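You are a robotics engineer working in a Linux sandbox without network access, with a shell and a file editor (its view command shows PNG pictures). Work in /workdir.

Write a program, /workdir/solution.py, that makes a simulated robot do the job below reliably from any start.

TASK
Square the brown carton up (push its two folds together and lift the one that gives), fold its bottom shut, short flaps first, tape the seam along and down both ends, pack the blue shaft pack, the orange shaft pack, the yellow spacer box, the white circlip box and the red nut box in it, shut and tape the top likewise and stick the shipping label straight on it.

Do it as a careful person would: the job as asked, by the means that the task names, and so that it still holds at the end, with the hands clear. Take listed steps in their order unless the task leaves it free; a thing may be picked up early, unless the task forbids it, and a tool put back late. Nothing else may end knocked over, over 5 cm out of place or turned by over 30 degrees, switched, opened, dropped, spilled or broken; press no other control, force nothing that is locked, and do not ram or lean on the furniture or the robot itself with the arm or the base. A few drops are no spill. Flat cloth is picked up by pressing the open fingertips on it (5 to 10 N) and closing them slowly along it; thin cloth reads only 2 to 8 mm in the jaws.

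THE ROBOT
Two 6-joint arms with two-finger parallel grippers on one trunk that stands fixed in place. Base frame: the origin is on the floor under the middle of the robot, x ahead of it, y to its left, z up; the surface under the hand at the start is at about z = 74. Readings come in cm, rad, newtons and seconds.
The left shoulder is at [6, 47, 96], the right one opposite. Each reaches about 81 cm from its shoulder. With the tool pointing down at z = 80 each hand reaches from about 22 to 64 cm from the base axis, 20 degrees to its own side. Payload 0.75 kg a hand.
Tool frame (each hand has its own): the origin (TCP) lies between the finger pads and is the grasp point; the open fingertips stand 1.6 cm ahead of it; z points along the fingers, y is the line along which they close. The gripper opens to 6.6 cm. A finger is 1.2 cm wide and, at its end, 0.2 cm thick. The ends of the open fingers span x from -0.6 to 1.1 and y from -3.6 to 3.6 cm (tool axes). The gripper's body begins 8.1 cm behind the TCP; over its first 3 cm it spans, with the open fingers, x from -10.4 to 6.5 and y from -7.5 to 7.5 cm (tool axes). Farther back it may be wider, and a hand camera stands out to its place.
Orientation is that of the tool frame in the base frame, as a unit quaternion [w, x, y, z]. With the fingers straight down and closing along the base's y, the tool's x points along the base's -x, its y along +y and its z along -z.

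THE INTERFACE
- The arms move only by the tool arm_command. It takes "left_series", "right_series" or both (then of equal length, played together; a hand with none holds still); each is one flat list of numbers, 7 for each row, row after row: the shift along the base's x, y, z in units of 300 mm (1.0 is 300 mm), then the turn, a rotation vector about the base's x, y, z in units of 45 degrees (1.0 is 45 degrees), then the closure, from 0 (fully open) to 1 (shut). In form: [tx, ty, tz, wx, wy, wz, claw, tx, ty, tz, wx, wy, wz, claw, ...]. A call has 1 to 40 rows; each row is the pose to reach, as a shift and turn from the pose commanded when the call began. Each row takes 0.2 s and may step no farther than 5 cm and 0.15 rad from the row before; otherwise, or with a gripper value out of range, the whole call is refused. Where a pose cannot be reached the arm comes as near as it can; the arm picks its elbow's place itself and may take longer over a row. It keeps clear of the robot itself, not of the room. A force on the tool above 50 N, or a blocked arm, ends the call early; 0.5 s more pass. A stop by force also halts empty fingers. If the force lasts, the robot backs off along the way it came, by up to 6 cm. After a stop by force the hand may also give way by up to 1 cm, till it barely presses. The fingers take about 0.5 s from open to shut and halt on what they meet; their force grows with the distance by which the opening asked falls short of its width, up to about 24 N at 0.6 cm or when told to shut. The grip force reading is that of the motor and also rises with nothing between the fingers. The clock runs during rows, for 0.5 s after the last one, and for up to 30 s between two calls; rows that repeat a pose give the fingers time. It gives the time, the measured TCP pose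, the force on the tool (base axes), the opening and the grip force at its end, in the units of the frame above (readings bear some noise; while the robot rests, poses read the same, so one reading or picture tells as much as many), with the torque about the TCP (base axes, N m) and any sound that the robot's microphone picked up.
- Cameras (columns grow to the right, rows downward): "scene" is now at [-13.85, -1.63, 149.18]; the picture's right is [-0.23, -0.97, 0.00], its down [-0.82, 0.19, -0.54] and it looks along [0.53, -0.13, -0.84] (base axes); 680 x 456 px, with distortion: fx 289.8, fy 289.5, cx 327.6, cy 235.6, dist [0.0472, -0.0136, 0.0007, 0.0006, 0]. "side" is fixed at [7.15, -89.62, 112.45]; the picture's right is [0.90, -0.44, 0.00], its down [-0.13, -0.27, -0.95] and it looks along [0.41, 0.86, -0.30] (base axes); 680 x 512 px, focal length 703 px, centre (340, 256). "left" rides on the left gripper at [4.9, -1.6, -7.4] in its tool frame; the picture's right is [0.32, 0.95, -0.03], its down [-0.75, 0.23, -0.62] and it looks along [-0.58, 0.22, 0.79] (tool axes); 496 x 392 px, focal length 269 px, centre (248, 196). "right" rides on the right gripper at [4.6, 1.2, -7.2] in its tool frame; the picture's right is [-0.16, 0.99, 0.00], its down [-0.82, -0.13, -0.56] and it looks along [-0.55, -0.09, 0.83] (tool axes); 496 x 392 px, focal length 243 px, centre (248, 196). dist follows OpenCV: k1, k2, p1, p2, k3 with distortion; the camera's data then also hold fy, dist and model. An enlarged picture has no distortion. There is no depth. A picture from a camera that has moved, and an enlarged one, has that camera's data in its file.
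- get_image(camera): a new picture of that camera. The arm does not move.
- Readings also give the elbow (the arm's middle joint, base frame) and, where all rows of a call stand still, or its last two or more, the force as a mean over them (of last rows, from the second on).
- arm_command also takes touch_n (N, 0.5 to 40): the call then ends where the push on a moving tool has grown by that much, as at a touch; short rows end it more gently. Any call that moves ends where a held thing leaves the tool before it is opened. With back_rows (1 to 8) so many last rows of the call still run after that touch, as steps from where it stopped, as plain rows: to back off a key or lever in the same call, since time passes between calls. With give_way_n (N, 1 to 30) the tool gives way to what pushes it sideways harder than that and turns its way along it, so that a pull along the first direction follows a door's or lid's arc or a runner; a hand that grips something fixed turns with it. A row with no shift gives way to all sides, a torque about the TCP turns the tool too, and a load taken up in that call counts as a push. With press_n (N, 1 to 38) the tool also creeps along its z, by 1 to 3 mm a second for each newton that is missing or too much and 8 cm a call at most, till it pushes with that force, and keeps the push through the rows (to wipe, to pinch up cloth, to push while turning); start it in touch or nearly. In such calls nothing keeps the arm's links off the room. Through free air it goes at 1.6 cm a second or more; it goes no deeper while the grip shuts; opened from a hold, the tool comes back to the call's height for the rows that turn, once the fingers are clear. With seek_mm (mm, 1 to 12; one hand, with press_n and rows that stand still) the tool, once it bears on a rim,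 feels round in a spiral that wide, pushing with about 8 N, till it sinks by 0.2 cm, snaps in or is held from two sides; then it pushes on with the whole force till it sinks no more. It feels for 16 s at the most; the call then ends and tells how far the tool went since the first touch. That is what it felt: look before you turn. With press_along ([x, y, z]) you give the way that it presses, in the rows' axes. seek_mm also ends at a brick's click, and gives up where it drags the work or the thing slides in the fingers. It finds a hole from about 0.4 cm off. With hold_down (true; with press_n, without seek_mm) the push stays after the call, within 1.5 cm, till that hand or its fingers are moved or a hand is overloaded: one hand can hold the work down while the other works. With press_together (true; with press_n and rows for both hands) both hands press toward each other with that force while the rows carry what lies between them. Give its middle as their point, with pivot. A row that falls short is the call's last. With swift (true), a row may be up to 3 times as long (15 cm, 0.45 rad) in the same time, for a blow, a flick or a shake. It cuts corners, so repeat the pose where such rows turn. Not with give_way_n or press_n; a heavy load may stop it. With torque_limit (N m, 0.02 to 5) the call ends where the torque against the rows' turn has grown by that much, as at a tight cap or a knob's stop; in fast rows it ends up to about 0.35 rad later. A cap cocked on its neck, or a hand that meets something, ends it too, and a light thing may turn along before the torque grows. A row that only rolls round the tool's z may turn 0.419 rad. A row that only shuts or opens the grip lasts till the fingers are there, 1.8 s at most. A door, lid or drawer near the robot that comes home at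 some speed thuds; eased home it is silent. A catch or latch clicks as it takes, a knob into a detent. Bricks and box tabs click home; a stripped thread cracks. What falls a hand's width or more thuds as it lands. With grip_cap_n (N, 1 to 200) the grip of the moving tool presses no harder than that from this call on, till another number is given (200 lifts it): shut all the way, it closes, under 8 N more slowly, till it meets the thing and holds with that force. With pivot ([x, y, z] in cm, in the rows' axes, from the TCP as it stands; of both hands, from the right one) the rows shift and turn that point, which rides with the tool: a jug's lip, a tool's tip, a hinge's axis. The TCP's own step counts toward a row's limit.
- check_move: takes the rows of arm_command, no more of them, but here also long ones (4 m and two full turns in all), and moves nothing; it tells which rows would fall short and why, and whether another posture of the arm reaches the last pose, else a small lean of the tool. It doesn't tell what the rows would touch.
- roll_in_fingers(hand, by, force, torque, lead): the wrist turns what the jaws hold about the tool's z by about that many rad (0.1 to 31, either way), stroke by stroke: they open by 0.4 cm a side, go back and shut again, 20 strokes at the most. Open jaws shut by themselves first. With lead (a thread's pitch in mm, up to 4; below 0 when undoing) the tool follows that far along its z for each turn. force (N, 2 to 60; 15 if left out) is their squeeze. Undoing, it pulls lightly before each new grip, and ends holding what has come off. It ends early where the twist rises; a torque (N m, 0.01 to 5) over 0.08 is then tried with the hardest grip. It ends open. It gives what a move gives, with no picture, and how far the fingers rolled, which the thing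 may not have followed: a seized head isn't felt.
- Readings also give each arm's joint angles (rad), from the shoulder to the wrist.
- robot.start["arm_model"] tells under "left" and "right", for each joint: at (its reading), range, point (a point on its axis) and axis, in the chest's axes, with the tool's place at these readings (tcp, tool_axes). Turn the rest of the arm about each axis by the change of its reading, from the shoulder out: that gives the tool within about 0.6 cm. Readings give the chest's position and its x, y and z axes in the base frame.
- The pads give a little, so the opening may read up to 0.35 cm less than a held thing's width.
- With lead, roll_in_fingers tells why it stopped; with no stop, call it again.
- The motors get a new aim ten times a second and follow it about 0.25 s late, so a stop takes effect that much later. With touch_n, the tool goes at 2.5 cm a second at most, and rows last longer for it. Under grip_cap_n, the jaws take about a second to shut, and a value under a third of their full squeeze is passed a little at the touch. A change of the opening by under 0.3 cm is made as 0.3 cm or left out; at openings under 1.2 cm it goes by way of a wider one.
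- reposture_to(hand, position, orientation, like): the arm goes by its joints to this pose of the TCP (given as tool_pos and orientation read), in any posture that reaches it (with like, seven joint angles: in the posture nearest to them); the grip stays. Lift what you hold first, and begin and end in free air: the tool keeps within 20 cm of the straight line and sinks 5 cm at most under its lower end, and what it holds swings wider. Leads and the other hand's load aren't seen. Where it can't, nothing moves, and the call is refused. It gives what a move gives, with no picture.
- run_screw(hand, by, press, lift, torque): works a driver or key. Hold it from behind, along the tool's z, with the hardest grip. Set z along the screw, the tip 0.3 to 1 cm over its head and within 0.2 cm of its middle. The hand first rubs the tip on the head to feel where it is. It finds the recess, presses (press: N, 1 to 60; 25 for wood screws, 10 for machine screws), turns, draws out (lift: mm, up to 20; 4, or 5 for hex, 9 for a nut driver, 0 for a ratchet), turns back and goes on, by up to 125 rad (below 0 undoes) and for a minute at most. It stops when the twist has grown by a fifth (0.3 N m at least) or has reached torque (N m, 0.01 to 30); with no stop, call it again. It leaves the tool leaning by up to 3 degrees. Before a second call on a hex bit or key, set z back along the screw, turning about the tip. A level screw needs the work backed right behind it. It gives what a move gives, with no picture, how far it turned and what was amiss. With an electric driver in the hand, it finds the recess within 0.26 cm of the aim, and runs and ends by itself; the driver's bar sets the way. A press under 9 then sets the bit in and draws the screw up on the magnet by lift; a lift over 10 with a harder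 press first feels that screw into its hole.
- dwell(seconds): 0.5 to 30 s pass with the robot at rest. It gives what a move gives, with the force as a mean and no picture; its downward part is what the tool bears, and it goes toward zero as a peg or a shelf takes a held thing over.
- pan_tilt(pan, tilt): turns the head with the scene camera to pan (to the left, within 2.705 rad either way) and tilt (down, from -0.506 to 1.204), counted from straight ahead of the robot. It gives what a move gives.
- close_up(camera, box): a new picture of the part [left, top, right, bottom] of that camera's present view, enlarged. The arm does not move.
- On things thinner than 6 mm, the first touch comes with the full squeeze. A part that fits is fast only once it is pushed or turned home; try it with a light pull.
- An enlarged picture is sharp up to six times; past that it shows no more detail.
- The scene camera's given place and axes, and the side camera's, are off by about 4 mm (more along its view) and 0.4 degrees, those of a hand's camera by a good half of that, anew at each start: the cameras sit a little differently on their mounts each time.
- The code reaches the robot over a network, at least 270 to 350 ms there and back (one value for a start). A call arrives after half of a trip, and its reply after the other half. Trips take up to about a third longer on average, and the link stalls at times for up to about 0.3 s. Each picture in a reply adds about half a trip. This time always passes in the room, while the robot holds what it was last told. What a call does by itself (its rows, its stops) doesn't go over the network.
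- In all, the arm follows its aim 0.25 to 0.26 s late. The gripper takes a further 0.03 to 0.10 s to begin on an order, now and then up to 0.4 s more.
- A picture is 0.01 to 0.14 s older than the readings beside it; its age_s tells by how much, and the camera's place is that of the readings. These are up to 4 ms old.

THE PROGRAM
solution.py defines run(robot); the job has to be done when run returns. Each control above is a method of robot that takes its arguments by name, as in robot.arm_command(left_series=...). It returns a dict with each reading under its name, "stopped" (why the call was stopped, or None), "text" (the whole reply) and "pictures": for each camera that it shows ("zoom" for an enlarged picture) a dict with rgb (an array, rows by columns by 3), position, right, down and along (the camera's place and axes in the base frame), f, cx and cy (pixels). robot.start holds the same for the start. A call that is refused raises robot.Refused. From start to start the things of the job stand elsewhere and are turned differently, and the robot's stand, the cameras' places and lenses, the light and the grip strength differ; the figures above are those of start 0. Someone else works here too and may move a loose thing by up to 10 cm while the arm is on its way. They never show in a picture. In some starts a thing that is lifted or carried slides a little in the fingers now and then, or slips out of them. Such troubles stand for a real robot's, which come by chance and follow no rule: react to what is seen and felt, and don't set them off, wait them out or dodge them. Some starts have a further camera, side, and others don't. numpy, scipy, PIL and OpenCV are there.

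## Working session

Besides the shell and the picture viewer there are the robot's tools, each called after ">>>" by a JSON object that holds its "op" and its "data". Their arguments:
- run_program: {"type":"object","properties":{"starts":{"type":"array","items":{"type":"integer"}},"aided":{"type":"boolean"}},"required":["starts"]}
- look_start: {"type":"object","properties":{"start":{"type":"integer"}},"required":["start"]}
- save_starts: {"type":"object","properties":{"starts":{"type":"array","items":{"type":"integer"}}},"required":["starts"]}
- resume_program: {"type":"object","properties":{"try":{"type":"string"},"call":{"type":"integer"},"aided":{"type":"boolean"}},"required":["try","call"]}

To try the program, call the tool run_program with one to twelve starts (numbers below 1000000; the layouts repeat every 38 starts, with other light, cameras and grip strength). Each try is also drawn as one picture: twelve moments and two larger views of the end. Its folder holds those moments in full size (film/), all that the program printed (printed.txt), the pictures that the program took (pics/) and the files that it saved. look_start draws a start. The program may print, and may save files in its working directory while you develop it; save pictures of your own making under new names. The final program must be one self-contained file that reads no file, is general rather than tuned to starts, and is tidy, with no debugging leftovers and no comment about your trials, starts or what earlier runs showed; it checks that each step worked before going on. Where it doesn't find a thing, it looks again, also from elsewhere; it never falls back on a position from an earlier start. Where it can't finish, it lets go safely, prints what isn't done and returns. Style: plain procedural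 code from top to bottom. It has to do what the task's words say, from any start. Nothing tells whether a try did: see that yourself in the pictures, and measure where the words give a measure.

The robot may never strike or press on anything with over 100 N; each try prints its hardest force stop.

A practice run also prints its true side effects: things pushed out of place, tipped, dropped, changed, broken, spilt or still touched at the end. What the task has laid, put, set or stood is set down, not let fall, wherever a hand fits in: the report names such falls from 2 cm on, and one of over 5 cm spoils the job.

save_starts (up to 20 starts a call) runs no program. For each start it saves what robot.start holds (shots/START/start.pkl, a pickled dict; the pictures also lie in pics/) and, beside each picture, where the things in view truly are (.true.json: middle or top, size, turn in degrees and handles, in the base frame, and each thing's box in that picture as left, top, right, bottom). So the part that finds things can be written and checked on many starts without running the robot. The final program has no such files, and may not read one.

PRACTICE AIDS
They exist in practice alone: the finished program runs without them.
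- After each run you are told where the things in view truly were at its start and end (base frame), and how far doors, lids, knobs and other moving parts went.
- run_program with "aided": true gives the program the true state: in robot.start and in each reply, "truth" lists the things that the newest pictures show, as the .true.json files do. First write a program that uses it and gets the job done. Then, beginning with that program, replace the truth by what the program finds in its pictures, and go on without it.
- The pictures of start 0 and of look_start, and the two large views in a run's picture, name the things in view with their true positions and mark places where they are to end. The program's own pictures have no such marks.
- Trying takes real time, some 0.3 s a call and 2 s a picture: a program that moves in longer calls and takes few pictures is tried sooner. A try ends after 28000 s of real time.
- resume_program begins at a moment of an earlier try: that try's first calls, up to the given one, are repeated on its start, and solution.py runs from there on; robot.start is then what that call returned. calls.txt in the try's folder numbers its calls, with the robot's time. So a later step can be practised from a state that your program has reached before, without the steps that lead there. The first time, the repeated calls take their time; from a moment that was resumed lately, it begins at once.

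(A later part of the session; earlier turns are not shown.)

>>> {"op": "run_program", "data": {"starts": [20,3,21,4,27,15], "aided": true}}

```text
start 20: the program ran to its end; ended at 253 s after 129 calls; force stops 0; side effects: none; picture: runs/061_start20/film.png
truly, at the start (base frame, cm): brown carton middle [44.3, -0.7, 74.1], turned -92.0 degrees; blue shaft pack middle [64.3, -24.6, 75.1], turned -84.0 degrees; brown carton inside top [39.8, -0.5, 82.2], turned -92.0 degrees; orange shaft pack middle [63.7, 7.4, 75.1], turned -90.0 degrees; yellow spacer box middle [42.9, 37.6, 75.4], turned 138.0 degrees; white circlip box middle [30.3, 18.5, 75.4], turned 103.0 degrees; red nut box middle [43.8, 28.4, 75.4], turned 12.0 degrees; shipping label middle [54.1, 31.2, 81.2], turned -89.0 degrees; brown carton left bottom flap middle [35.8, 5.2, 74.7], turned to 0.0 degrees (shut 90.0, open 0.0); label feeder middle [56.7, 31.2, 77.4], turned -89.0 degrees; brown carton left wall middle [44.5, 4.8, 74.7], turned to 2.0 degrees (shut 90.0, open 0.0); brown carton front bottom flap middle [35.2, -0.3, 74.1], turned to 0.0 degrees (shut 90.0, open 0.0); brown carton back bottom flap middle [34.6, -16.3, 75.0], turned to 0.0 degrees (shut 90.0, open 0.0); brown carton left top flap middle [53.2, 4.5, 74.7], turned to 0.0 degrees (shut 90.0, open 0.0); brown carton back wall middle [43.7, -16.6, 75.0], turned to 178.0 degrees (shut 90.0, open 0.0); brown carton front top flap middle [53.4, -1.0, 74.1], turned to 0.0 degrees (shut 90.0, open 0.0)
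truly, at the end (base frame, cm): brown carton middle [46.8, -1.0, 74.1], turned -96.0 degrees; blue shaft pack middle [64.3, -24.6, 75.1], turned -84.0 degrees; brown carton inside top [42.4, -0.5, 82.2], turned -96.0 degrees; orange shaft pack middle [63.7, 7.4, 75.1], turned -90.0 degrees; yellow spacer box middle [42.9, 37.6, 75.4], turned 138.0 degrees; white circlip box middle [30.3, 18.5, 75.4], turned 103.0 degrees; red nut box middle [43.8, 28.4, 75.4], turned 12.0 degrees; shipping label middle [54.1, 31.2, 81.2], turned -89.0 degrees
truly, parts that move: brown carton left bottom flap turns from 90 (shut) to 0 (open) degrees: 0 at the start, 0 to 0.4 on the way, 0.2 at the end; brown carton left wall turns from 90 (shut) to 0 (open) degrees: 2 at the start, 2 to 2 on the way, 2 at the end; brown carton front bottom flap turns from 90 (shut) to 0 (open) degrees: 0 at the start, 0 to 0 on the way, 0 at the end; brown carton back bottom flap turns from 90 (shut) to 0 (open) degrees: 0 at the start, 0 to 0.4 on the way, 0.4 at the end; brown carton left top flap turns from 90 (shut) to 0 (open) degrees: 0 at the start, 0 to 0 on the way, 0 at the end; brown carton back wall turns from 90 (shut) to 0 (open) degrees: 178 at the start, 178 to 178 on the way, 178 at the end; brown carton front top flap turns from 90 (shut) to 0 (open) degrees: 0 at the start, 0 to 0 on the way, 0 at the end; brown carton back top flap turns from 90 (shut) to 0 (open) degrees: 0 at the start, 0 to 0 on the way, 0 at the end

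start 3: the program ran to its end; ended at 250 s after 129 calls; force stops 0; side effects: none; picture: runs/061_start3/film.png
truly, at the start (base frame, cm): brown carton middle [44.3, -4.4, 75.3], turned -93.0 degrees; blue shaft pack middle [66.6, -18.9, 76.3], turned 105.0 degrees; brown carton inside top [39.9, -4.1, 83.4], turned -93.0 degrees; orange shaft pack middle [64.2, 7.1, 76.3], turned 109.0 degrees; yellow spacer box middle [43.3, 18.3, 76.8], turned 49.0 degrees; white circlip box middle [54.3, 20.8, 76.8], turned -101.0 degrees; red nut box middle [32.0, 27.3, 76.8], turned -105.0 degrees; shipping label middle [67.1, 27.7, 82.4], turned -81.0 degrees; brown carton front bottom flap middle [35.2, -3.9, 75.3], turned to 0.0 degrees (shut 90.0, open 0.0); brown carton left bottom flap middle [35.8, 1.6, 75.9], turned to 0.0 degrees (shut 90.0, open 0.0); brown carton back bottom flap middle [34.4, -19.9, 76.2], turned to 0.0 degrees (shut 90.0, open 0.0); brown carton left wall middle [44.6, 1.1, 75.9], turned to 2.0 degrees (shut 90.0, open 0.0); label feeder middle [69.6, 28.1, 78.6], turned -81.0 degrees; brown carton left top flap middle [53.3, 0.7, 75.9], turned to 0.0 degrees (shut 90.0, open 0.0); brown carton back wall middle [43.6, -20.3, 76.2], turned to 178.0 degrees (shut 90.0, open 0.0); brown carton right bottom flap middle [34.6, -25.4, 75.5], turned to -0.0 degrees (shut 90.0, open 0.0)
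truly, at the end (base frame, cm): brown carton middle [46.6, -4.9, 75.3], turned -95.0 degrees; blue shaft pack middle [66.6, -18.9, 76.3], turned 105.0 degrees; brown carton inside top [42.2, -4.5, 83.4], turned -95.0 degrees; orange shaft pack middle [64.2, 7.1, 76.3], turned 109.0 degrees; yellow spacer box middle [43.3, 18.3, 76.8], turned 49.0 degrees; white circlip box middle [54.3, 20.8, 76.8], turned -101.0 degrees; red nut box middle [32.0, 27.3, 76.8], turned -105.0 degrees; shipping label middle [67.1, 27.7, 82.4], turned -81.0 degrees
truly, parts that move: brown carton front bottom flap turns from 90 (shut) to 0 (open) degrees: 0 at the start, 0 to 0 on the way, 0 at the end; brown carton left bottom flap turns from 90 (shut) to 0 (open) degrees: 0 at the start, 0 to 0.3 on the way, 0.2 at the end; brown carton back bottom flap turns from 90 (shut) to 0 (open) degrees: 0 at the start, 0 to 0.4 on the way, 0.4 at the end; brown carton left wall turns from 90 (shut) to 0 (open) degrees: 2 at the start, 2 to 2 on the way, 2 at the end; brown carton left top flap turns from 90 (shut) to 0 (open) degrees: 0 at the start, 0 to 0.2 on the way, 0.2 at the end; brown carton back wall turns from 90 (shut) to 0 (open) degrees: 178 at the start, 178 to 178 on the way, 178 at the end; brown carton right bottom flap turns from 90 (shut) to 0 (open) degrees: -0 at the start, -0 to -0 on the way, 0 at the end; brown carton right wall turns from 90 (shut) to 0 (open) degrees: 2 at the start, 2 to 2 on the way, 2 at the end

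start 21: the program ran to its end; ended at 234 s after 127 calls; force stops 0; side effects: none; picture: runs/061_start21/film.png
truly, at the start (base frame, cm): brown carton middle [48.3, -5.8, 73.6], turned -93.0 degrees; blue shaft pack middle [67.6, 14.1, 74.7], turned -85.0 degrees; brown carton inside top [43.9, -5.6, 81.8], turned -93.0 degrees; orange shaft pack middle [69.9, -18.0, 74.7], turned -90.0 degrees; yellow spacer box middle [33.0, 18.1, 75.1], turned -167.0 degrees; white circlip box middle [37.0, 27.0, 75.1], turned -19.0 degrees; red nut box middle [37.2, 37.3, 75.1], turned 32.0 degrees; shipping label middle [50.6, 33.3, 80.8], turned -114.0 degrees; brown carton front bottom flap middle [39.2, -5.3, 73.6], turned to 0.0 degrees (shut 90.0, open 0.0); brown carton back bottom flap middle [38.5, -21.3, 74.6], turned to 0.0 degrees (shut 90.0, open 0.0); brown carton left bottom flap middle [39.9, 0.1, 74.3], turned to 0.0 degrees (shut 90.0, open 0.0); label feeder middle [53.0, 32.2, 77.0], turned -114.0 degrees; brown carton back wall middle [47.6, -21.7, 74.6], turned to 178.0 degrees (shut 90.0, open 0.0); brown carton left wall middle [48.6, -0.3, 74.3], turned to 2.0 degrees (shut 90.0, open 0.0); brown carton front top flap middle [57.5, -6.2, 73.6], turned to 0.0 degrees (shut 90.0, open 0.0); brown carton back top flap middle [56.7, -22.2, 74.6], turned to 0.0 degrees (shut 90.0, open 0.0)
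truly, at the end (base frame, cm): brown carton middle [50.9, -6.3, 73.6], turned -100.0 degrees; blue shaft pack middle [67.6, 14.1, 74.7], turned -85.0 degrees; brown carton inside top [46.5, -5.6, 81.8], turned -100.0 degrees; orange shaft pack middle [69.9, -18.0, 74.7], turned -90.0 degrees; yellow spacer box middle [33.0, 18.1, 75.1], turned -167.0 degrees; white circlip box middle [37.0, 27.0, 75.1], turned -19.0 degrees; red nut box middle [37.2, 37.3, 75.1], turned 32.0 degrees; shipping label middle [50.6, 33.3, 80.8], turned -114.0 degrees
truly, parts that move: brown carton front bottom flap turns from 90 (shut) to 0 (open) degrees: 0 at the start, 0 to 0 on the way, -0 at the end; brown carton back bottom flap turns from 90 (shut) to 0 (open) degrees: 0 at the start, 0 to 0.4 on the way, 0.4 at the end; brown carton left bottom flap turns from 90 (shut) to 0 (open) degrees: 0 at the start, 0 to 0.4 on the way, 0.2 at the end; brown carton back wall turns from 90 (shut) to 0 (open) degrees: 178 at the start, 178 to 178 on the way, 178 at the end; brown carton left wall turns from 90 (shut) to 0 (open) degrees: 2 at the start, 2 to 2 on the way, 2 at the end; brown carton front top flap turns from 90 (shut) to 0 (open) degrees: 0 at the start, 0 to 1.3 on the way, 1.2 at the end; brown carton back top flap turns from 90 (shut) to 0 (open) degrees: 0 at the start, -1.3 to 0 on the way, -1.3 at the end; brown carton left top flap turns from 90 (shut) to 0 (open) degrees: 0 at the start, -1.3 to 0 on the way, -1.2 at the end

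start 4: the program ran to its end; ended at 206 s after 118 calls; force stops 1, the hardest at 73 N; side effects: none; picture: runs/061_start4/film.png
truly, at the start (base frame, cm): brown carton middle [48.6, -19.8, 75.4], turned -90.0 degrees; blue shaft pack middle [65.5, -36.8, 76.4], turned 90.0 degrees; brown carton inside top [44.1, -19.8, 83.5], turned -90.0 degrees; orange shaft pack middle [64.5, -9.1, 76.4], turned 99.0 degrees; yellow spacer box middle [41.3, 10.6, 76.9], turned 6.0 degrees; white circlip box middle [47.6, 3.0, 76.9], turned 9.0 degrees; red nut box middle [32.8, 11.8, 76.9], turned -74.0 degrees; shipping label middle [61.3, 13.5, 82.5], turned -108.0 degrees; brown carton left bottom flap middle [39.9, -14.3, 76.0], turned to 0.0 degrees (shut 90.0, open 0.0); brown carton front bottom flap middle [39.5, -19.8, 75.4], turned to 0.0 degrees (shut 90.0, open 0.0); brown carton left wall middle [48.6, -14.3, 76.0], turned to 2.0 degrees (shut 90.0, open 0.0); label feeder middle [63.8, 12.7, 78.7], turned -108.0 degrees; brown carton back bottom flap middle [39.4, -35.8, 76.3], turned to 0.0 degrees (shut 90.0, open 0.0); brown carton left top flap middle [57.4, -14.4, 76.0], turned to 0.0 degrees (shut 90.0, open 0.0); brown carton back wall middle [48.5, -35.8, 76.3], turned to 178.0 degrees (shut 90.0, open 0.0); brown carton right bottom flap middle [39.7, -41.3, 75.6], turned to -0.0 degrees (shut 90.0, open 0.0)
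truly, at the end (base frame, cm): brown carton middle [49.7, -19.8, 75.4], turned -88.0 degrees; blue shaft pack middle [65.8, -36.8, 76.4], turned 92.0 degrees; brown carton inside top [45.3, -19.9, 83.5], turned -88.0 degrees; orange shaft pack middle [64.5, -9.1, 76.4], turned 99.0 degrees; yellow spacer box middle [41.3, 10.6, 76.9], turned 6.0 degrees; white circlip box middle [47.6, 3.0, 76.9], turned 9.0 degrees; red nut box middle [32.8, 11.8, 76.9], turned -74.0 degrees; shipping label middle [61.3, 13.5, 82.5], turned -108.0 degrees
truly, parts that move: brown carton left bottom flap turns from 90 (shut) to 0 (open) degrees: 0 at the start, 0 to 0.4 on the way, 0.4 at the end; brown carton front bottom flap turns from 90 (shut) to 0 (open) degrees: 0 at the start, 0 to 0 on the way, -0 at the end; brown carton left wall turns from 90 (shut) to 0 (open) degrees: 2 at the start, 2 to 2 on the way, 2 at the end; brown carton back bottom flap turns from 90 (shut) to 0 (open) degrees: 0 at the start, 0 to 0.5 on the way, 0.4 at the end; brown carton left top flap turns from 90 (shut) to 0 (open) degrees: 0 at the start, 0 to 0 on the way, 0 at the end; brown carton back wall turns from 90 (shut) to 0 (open) degrees: 178 at the start, 178 to 178 on the way, 178 at the end; brown carton right bottom flap turns from 90 (shut) to 0 (open) degrees: -0 at the start, -0 to -0 on the way, 0 at the end; brown carton front top flap turns from 90 (shut) to 0 (open) degrees: 0 at the start, 0 to 0 on the way, -0 at the end

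start 27: the program ran to its end; ended at 226 s after 125 calls; force stops 2, the hardest at 61 N; side effects: none; picture: runs/061_start27/film.png
truly, at the start (base frame, cm): brown carton middle [37.6, -14.5, 73.9], turned -91.0 degrees; blue shaft pack middle [59.6, -3.9, 75.0], turned -72.0 degrees; brown carton inside top [33.1, -14.4, 82.1], turned -91.0 degrees; orange shaft pack middle [58.2, -29.7, 75.0], turned -89.0 degrees; yellow spacer box middle [46.3, 10.0, 75.3], turned 172.0 degrees; white circlip box middle [46.1, 19.9, 75.3], turned -110.0 degrees; red nut box middle [31.6, 7.1, 75.5], turned -167.0 degrees; shipping label middle [63.0, 15.8, 81.1], turned -91.0 degrees; brown carton left wall middle [37.7, -9.0, 74.6], turned to 2.0 degrees (shut 90.0, open 0.0); brown carton back wall middle [37.2, -30.5, 74.9], turned to 178.0 degrees (shut 90.0, open 0.0); brown carton front bottom flap middle [28.4, -14.3, 73.9], turned to 0.0 degrees (shut 90.0, open 0.0); brown carton left bottom flap middle [28.9, -8.8, 74.6], turned to 0.0 degrees (shut 90.0, open 0.0); brown carton front top flap middle [46.7, -14.7, 73.9], turned to 0.0 degrees (shut 90.0, open 0.0); brown carton back bottom flap middle [28.1, -30.3, 74.9], turned to 0.0 degrees (shut 90.0, open 0.0); brown carton left top flap middle [46.4, -9.2, 74.6], turned to 0.0 degrees (shut 90.0, open 0.0); brown carton back top flap middle [46.3, -30.7, 74.9], turned to 0.0 degrees (shut 90.0, open 0.0)
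truly, at the end (base frame, cm): brown carton middle [39.7, -13.6, 73.9], turned -90.0 degrees; blue shaft pack middle [59.6, -3.9, 75.0], turned -72.0 degrees; brown carton inside top [35.3, -13.6, 82.1], turned -90.0 degrees; orange shaft pack middle [58.2, -29.7, 75.0], turned -89.0 degrees; yellow spacer box middle [46.3, 10.0, 75.3], turned 172.0 degrees; white circlip box middle [46.1, 19.9, 75.3], turned -110.0 degrees; red nut box middle [31.6, 7.1, 75.5], turned -167.0 degrees; shipping label middle [63.0, 15.8, 81.1], turned -91.0 degrees
truly, parts that move: brown carton left wall turns from 90 (shut) to 0 (open) degrees: 2 at the start, 2 to 2 on the way, 2 at the end; brown carton back wall turns from 90 (shut) to 0 (open) degrees: 178 at the start, 178 to 178 on the way, 178 at the end; brown carton front bottom flap turns from 90 (shut) to 0 (open) degrees: 0 at the start, 0 to 0 on the way, 0 at the end; brown carton left bottom flap turns from 90 (shut) to 0 (open) degrees: 0 at the start, 0 to 0.4 on the way, 0.2 at the end; brown carton front top flap turns from 90 (shut) to 0 (open) degrees: 0 at the start, 0 to 0 on the way, 0 at the end; brown carton back bottom flap turns from 90 (shut) to 0 (open) degrees: 0 at the start, 0 to 0.4 on the way, 0.4 at the end; brown carton left top flap turns from 90 (shut) to 0 (open) degrees: 0 at the start, 0 to 0 on the way, 0 at the end; brown carton back top flap turns from 90 (shut) to 0 (open) degrees: 0 at the start, 0 to 0 on the way, 0 at the end

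start 15: the program ran to its end; ended at 246 s after 131 calls; force stops 0; side effects: none; picture: runs/061_start15/film.png
truly, at the start (base frame, cm): brown carton middle [46.7, -3.0, 75.3], turned -86.0 degrees; blue shaft pack middle [66.7, 12.0, 76.3], turned 95.0 degrees; brown carton inside top [42.3, -3.4, 83.5], turned -86.0 degrees; orange shaft pack middle [69.5, -18.8, 76.3], turned -72.0 degrees; yellow spacer box middle [37.2, 23.6, 76.7], turned 82.0 degrees; white circlip box middle [46.9, 34.8, 76.7], turned -90.0 degrees; red nut box middle [47.1, 20.9, 76.7], turned -145.0 degrees; shipping label middle [58.6, 33.3, 82.4], turned -98.0 degrees; brown carton back bottom flap middle [38.8, -19.7, 76.3], turned to 0.0 degrees (shut 90.0, open 0.0); brown carton front bottom flap middle [37.6, -3.7, 75.3], turned to 0.0 degrees (shut 90.0, open 0.0); brown carton left bottom flap middle [37.6, 1.8, 76.0], turned to 0.0 degrees (shut 90.0, open 0.0); brown carton right bottom flap middle [39.6, -25.1, 75.6], turned to -0.0 degrees (shut 90.0, open 0.0); brown carton back wall middle [47.9, -19.0, 76.3], turned to 178.0 degrees (shut 90.0, open 0.0); brown carton left wall middle [46.3, 2.5, 76.0], turned to 2.0 degrees (shut 90.0, open 0.0); label feeder middle [61.2, 32.9, 78.7], turned -98.0 degrees; brown carton right wall middle [48.3, -24.5, 75.6], turned to 2.0 degrees (shut 90.0, open 0.0)
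truly, at the end (base frame, cm): brown carton middle [48.4, -3.6, 75.3], turned -87.0 degrees; blue shaft pack middle [66.7, 12.0, 76.3], turned 95.0 degrees; brown carton inside top [44.0, -3.8, 83.5], turned -87.0 degrees; orange shaft pack middle [69.5, -18.8, 76.3], turned -72.0 degrees; yellow spacer box middle [37.2, 23.6, 76.7], turned 82.0 degrees; white circlip box middle [46.9, 34.8, 76.7], turned -90.0 degrees; red nut box middle [47.1, 20.9, 76.7], turned -145.0 degrees; shipping label middle [58.6, 33.3, 82.4], turned -98.0 degrees
truly, parts that move: brown carton back bottom flap turns from 90 (shut) to 0 (open) degrees: 0 at the start, 0 to 0.4 on the way, 0.4 at the end; brown carton front bottom flap turns from 90 (shut) to 0 (open) degrees: 0 at the start, 0 to 0 on the way, 0 at the end; brown carton left bottom flap turns from 90 (shut) to 0 (open) degrees: 0 at the start, 0 to 0.4 on the way, 0.2 at the end; brown carton right bottom flap turns from 90 (shut) to 0 (open) degrees: -0 at the start, -0 to -0 on the way, -0 at the end; brown carton back wall turns from 90 (shut) to 0 (open) degrees: 178 at the start, 178 to 178 on the way, 178 at the end; brown carton left wall turns from 90 (shut) to 0 (open) degrees: 2 at the start, 2 to 2 on the way, 2 at the end; brown carton right wall turns from 90 (shut) to 0 (open) degrees: 2 at the start, 2 to 2 on the way, 2 at the end; brown carton back top flap turns from 90 (shut) to 0 (open) degrees: 0 at the start, 0 to 0 on the way, 0 at the end
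```

```bash
cd /workdir; for r in runs/06[1-6]*; do echo $r; cut -c1-200 $r/log.txt; done
```

```text
runs/061_start15
11 level 78.48
11 left 89 22
61 touch l p [38.34  3.24 76.61] dp [ 1.18 -1.11  2.81] dR [-2.7 -2.1  0.4] F [-9.2 11.6 24.8] w 0.0
67 touch l p [50.36  4.4  76.57] dp [ 1.23 -0.79  2.77] dR [-2.1 -2.   0.4] F [-11.3   8.5  22.1] w 0.0
71 right 110 22
121 touch r p [ 41.75 -25.83  75.88] dp [1.09 0.47 2.08] dR [ 1.7 -2.3 -0.1] F [-15.3  -5.5  33. ] w 0.0
127 touch r p [ 54.49 -25.13  77.24] dp [1.88 0.12 3.44] dR [ 0.3 -4.  -0.7] F [-17.7  -2.5  34. ] w 0.0
131 CKPT end t 245.60 cpu 5.41
runs/061_start20
11 level 88.56
11 left 105 22
60 touch l p [37.    6.36 75.85] dp [ 1.42 -1.25  3.25] dR [-3.2 -2.5  0.5] F [-11.7  11.3  31.9] w 0.0
66 touch l p [48.99  6.25 76.03] dp [ 1.41 -0.94  3.43] dR [-2.7 -2.4  0.6] F [-11.6   9.3  25.7] w 0.0
70 right 105 22
118 touch r p [ 36.59 -22.05  75.16] dp [1.65 0.73 2.56] dR [ 2.4 -3.5 -0.3] F [-14.7  -8.8  42. ] w 0.0
124 touch r p [ 48.27 -22.62  75.28] dp [1.34 0.57 2.68] dR [ 2.  -2.5 -0.4] F [-14.5  -5.1  29.1] w 0.0
129 CKPT end t 252.30 cpu 5.44
runs/061_start21
11 level 63.36
11 left 123 22
60 touch l p [40.73  1.62 74.92] dp [ 1.   -1.04  2.82] dR [-2.6 -1.5  0.5] F [-10.1  11.9  26.4] w 0.0
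66 touch l p [52.63  1.18 74.89] dp [ 0.92 -0.85  2.79] dR [-2.2 -1.5  0.5] F [-14.1  11.1  21.7] w 0.0
70 right 164 22
117 touch r p [ 40.48 -27.7   74.19] dp [1.14 0.27 2.09] dR [ 1.4 -2.5 -0.1] F [-18.2  -5.7  36.9] w 0.0
123 touch r p [ 52.79 -28.3   74.24] dp [1.46 0.09 2.14] dR [ 1.1 -2.5 -1.2] F [-15.2  -3.9  25.5] w 0.0
127 CKPT end t 234.20 cpu 5.42
runs/061_start27
12 level 83.52
12 left 203 22
60 touch l p [29.34 -7.61 75.07] dp [ 0.6  -1.27  2.67] dR [-2.7 -1.1  0.2] F [-3.5 10.1 22.3] w 0.0
66 touch l p [41.7  -7.47 75.26] dp [ 0.97 -0.92  2.86] dR [-2.5 -1.4  0.8] F [-7.6  9.5 20. ] w 0.0
70 right 183 22
119 ! (stopped in row 6 (right hand): the force on the tool passed its limit at 61 N (the readings are from after the stop); the commanded pose is now the measured one)
119 stopped in row 6 (right hand): the force on the tool passed its limit at 61 N (the readings are from after the stop); the commanded pose is now the measured one
123 ! (stopped in row 8 (right hand): the force on the tool passed its limit at 50 N (the readings are from after the stop); the commanded pose is now the measured one)
123 stopped in row 8 (right hand): the force on the tool passed its limit at 50 N (the readings are from after the stop); the commanded pose is now the measured one
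125 CKPT end t 225.40 cpu 5.43
runs/061_start3
11 level 80.64
11 left 196 22
60 touch l p [36.46  2.8  76.31] dp [ 0.73 -1.26  2.51] dR [-2.4 -1.6 -0.1] F [-7.5  9.5 22.6] w 0.0
66 touch l p [48.55  2.77 75.93] dp [ 0.84 -0.66  2.13] dR [-2.  -1.2  0.4] F [-8.6  7.5 18.2] w 0.0
70 right 139 22
119 touch r p [ 36.91 -26.25  76.05] dp [1.67 0.43 2.25] dR [ 1.9 -3.5 -0.4] F [-13.1  -5.5  40.4] w 0.0
125 touch r p [ 48.35 -26.65  76.05] dp [1.12 0.45 2.25] dR [ 1.7 -1.7 -0.8] F [-12.8  -3.7  25.9] w 0.0
129 CKPT end t 250.30 cpu 5.56
runs/061_start4
11 level 88.56
11 left 207 22
59 touch l p [ 39.92 -12.93  76.8 ] dp [ 0.32 -1.13  2.9 ] dR [-2.5 -0.9 -0.1] F [-8.6 14.5 20.7] w 0.0
62 UNREACHABLE left now [ 0.93  0.88  0.9  -2.6  -0.84  2.24] worst 0 7 [ 51.6 -11.8  87.4] [ 0.78  1.25  0.2   0.51  1.21 -0.85] [ 0.78  1.25  0.2  -2.63 -1.21  2.29] first [ 0.78  1.25  0.2   0.51  
62 the left arm does not reach
63 right 149 22
110 ! (stopped in row 8 (right hand): the force on the tool passed its limit at 73 N (the readings are from after the stop); the commanded pose is now the measured one)
110 stopped in row 8 (right hand): the force on the tool passed its limit at 73 N (the readings are from after the stop); the commanded pose is now the measured one
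114 touch r p [ 52.6  -42.07  77.14] dp [1.29 0.28 3.24] dR [ 1.1 -2.9  0.4] F [-22.2  -0.4  38.4] w 0.0
118 CKPT end t 206.10 cpu 5.30
```

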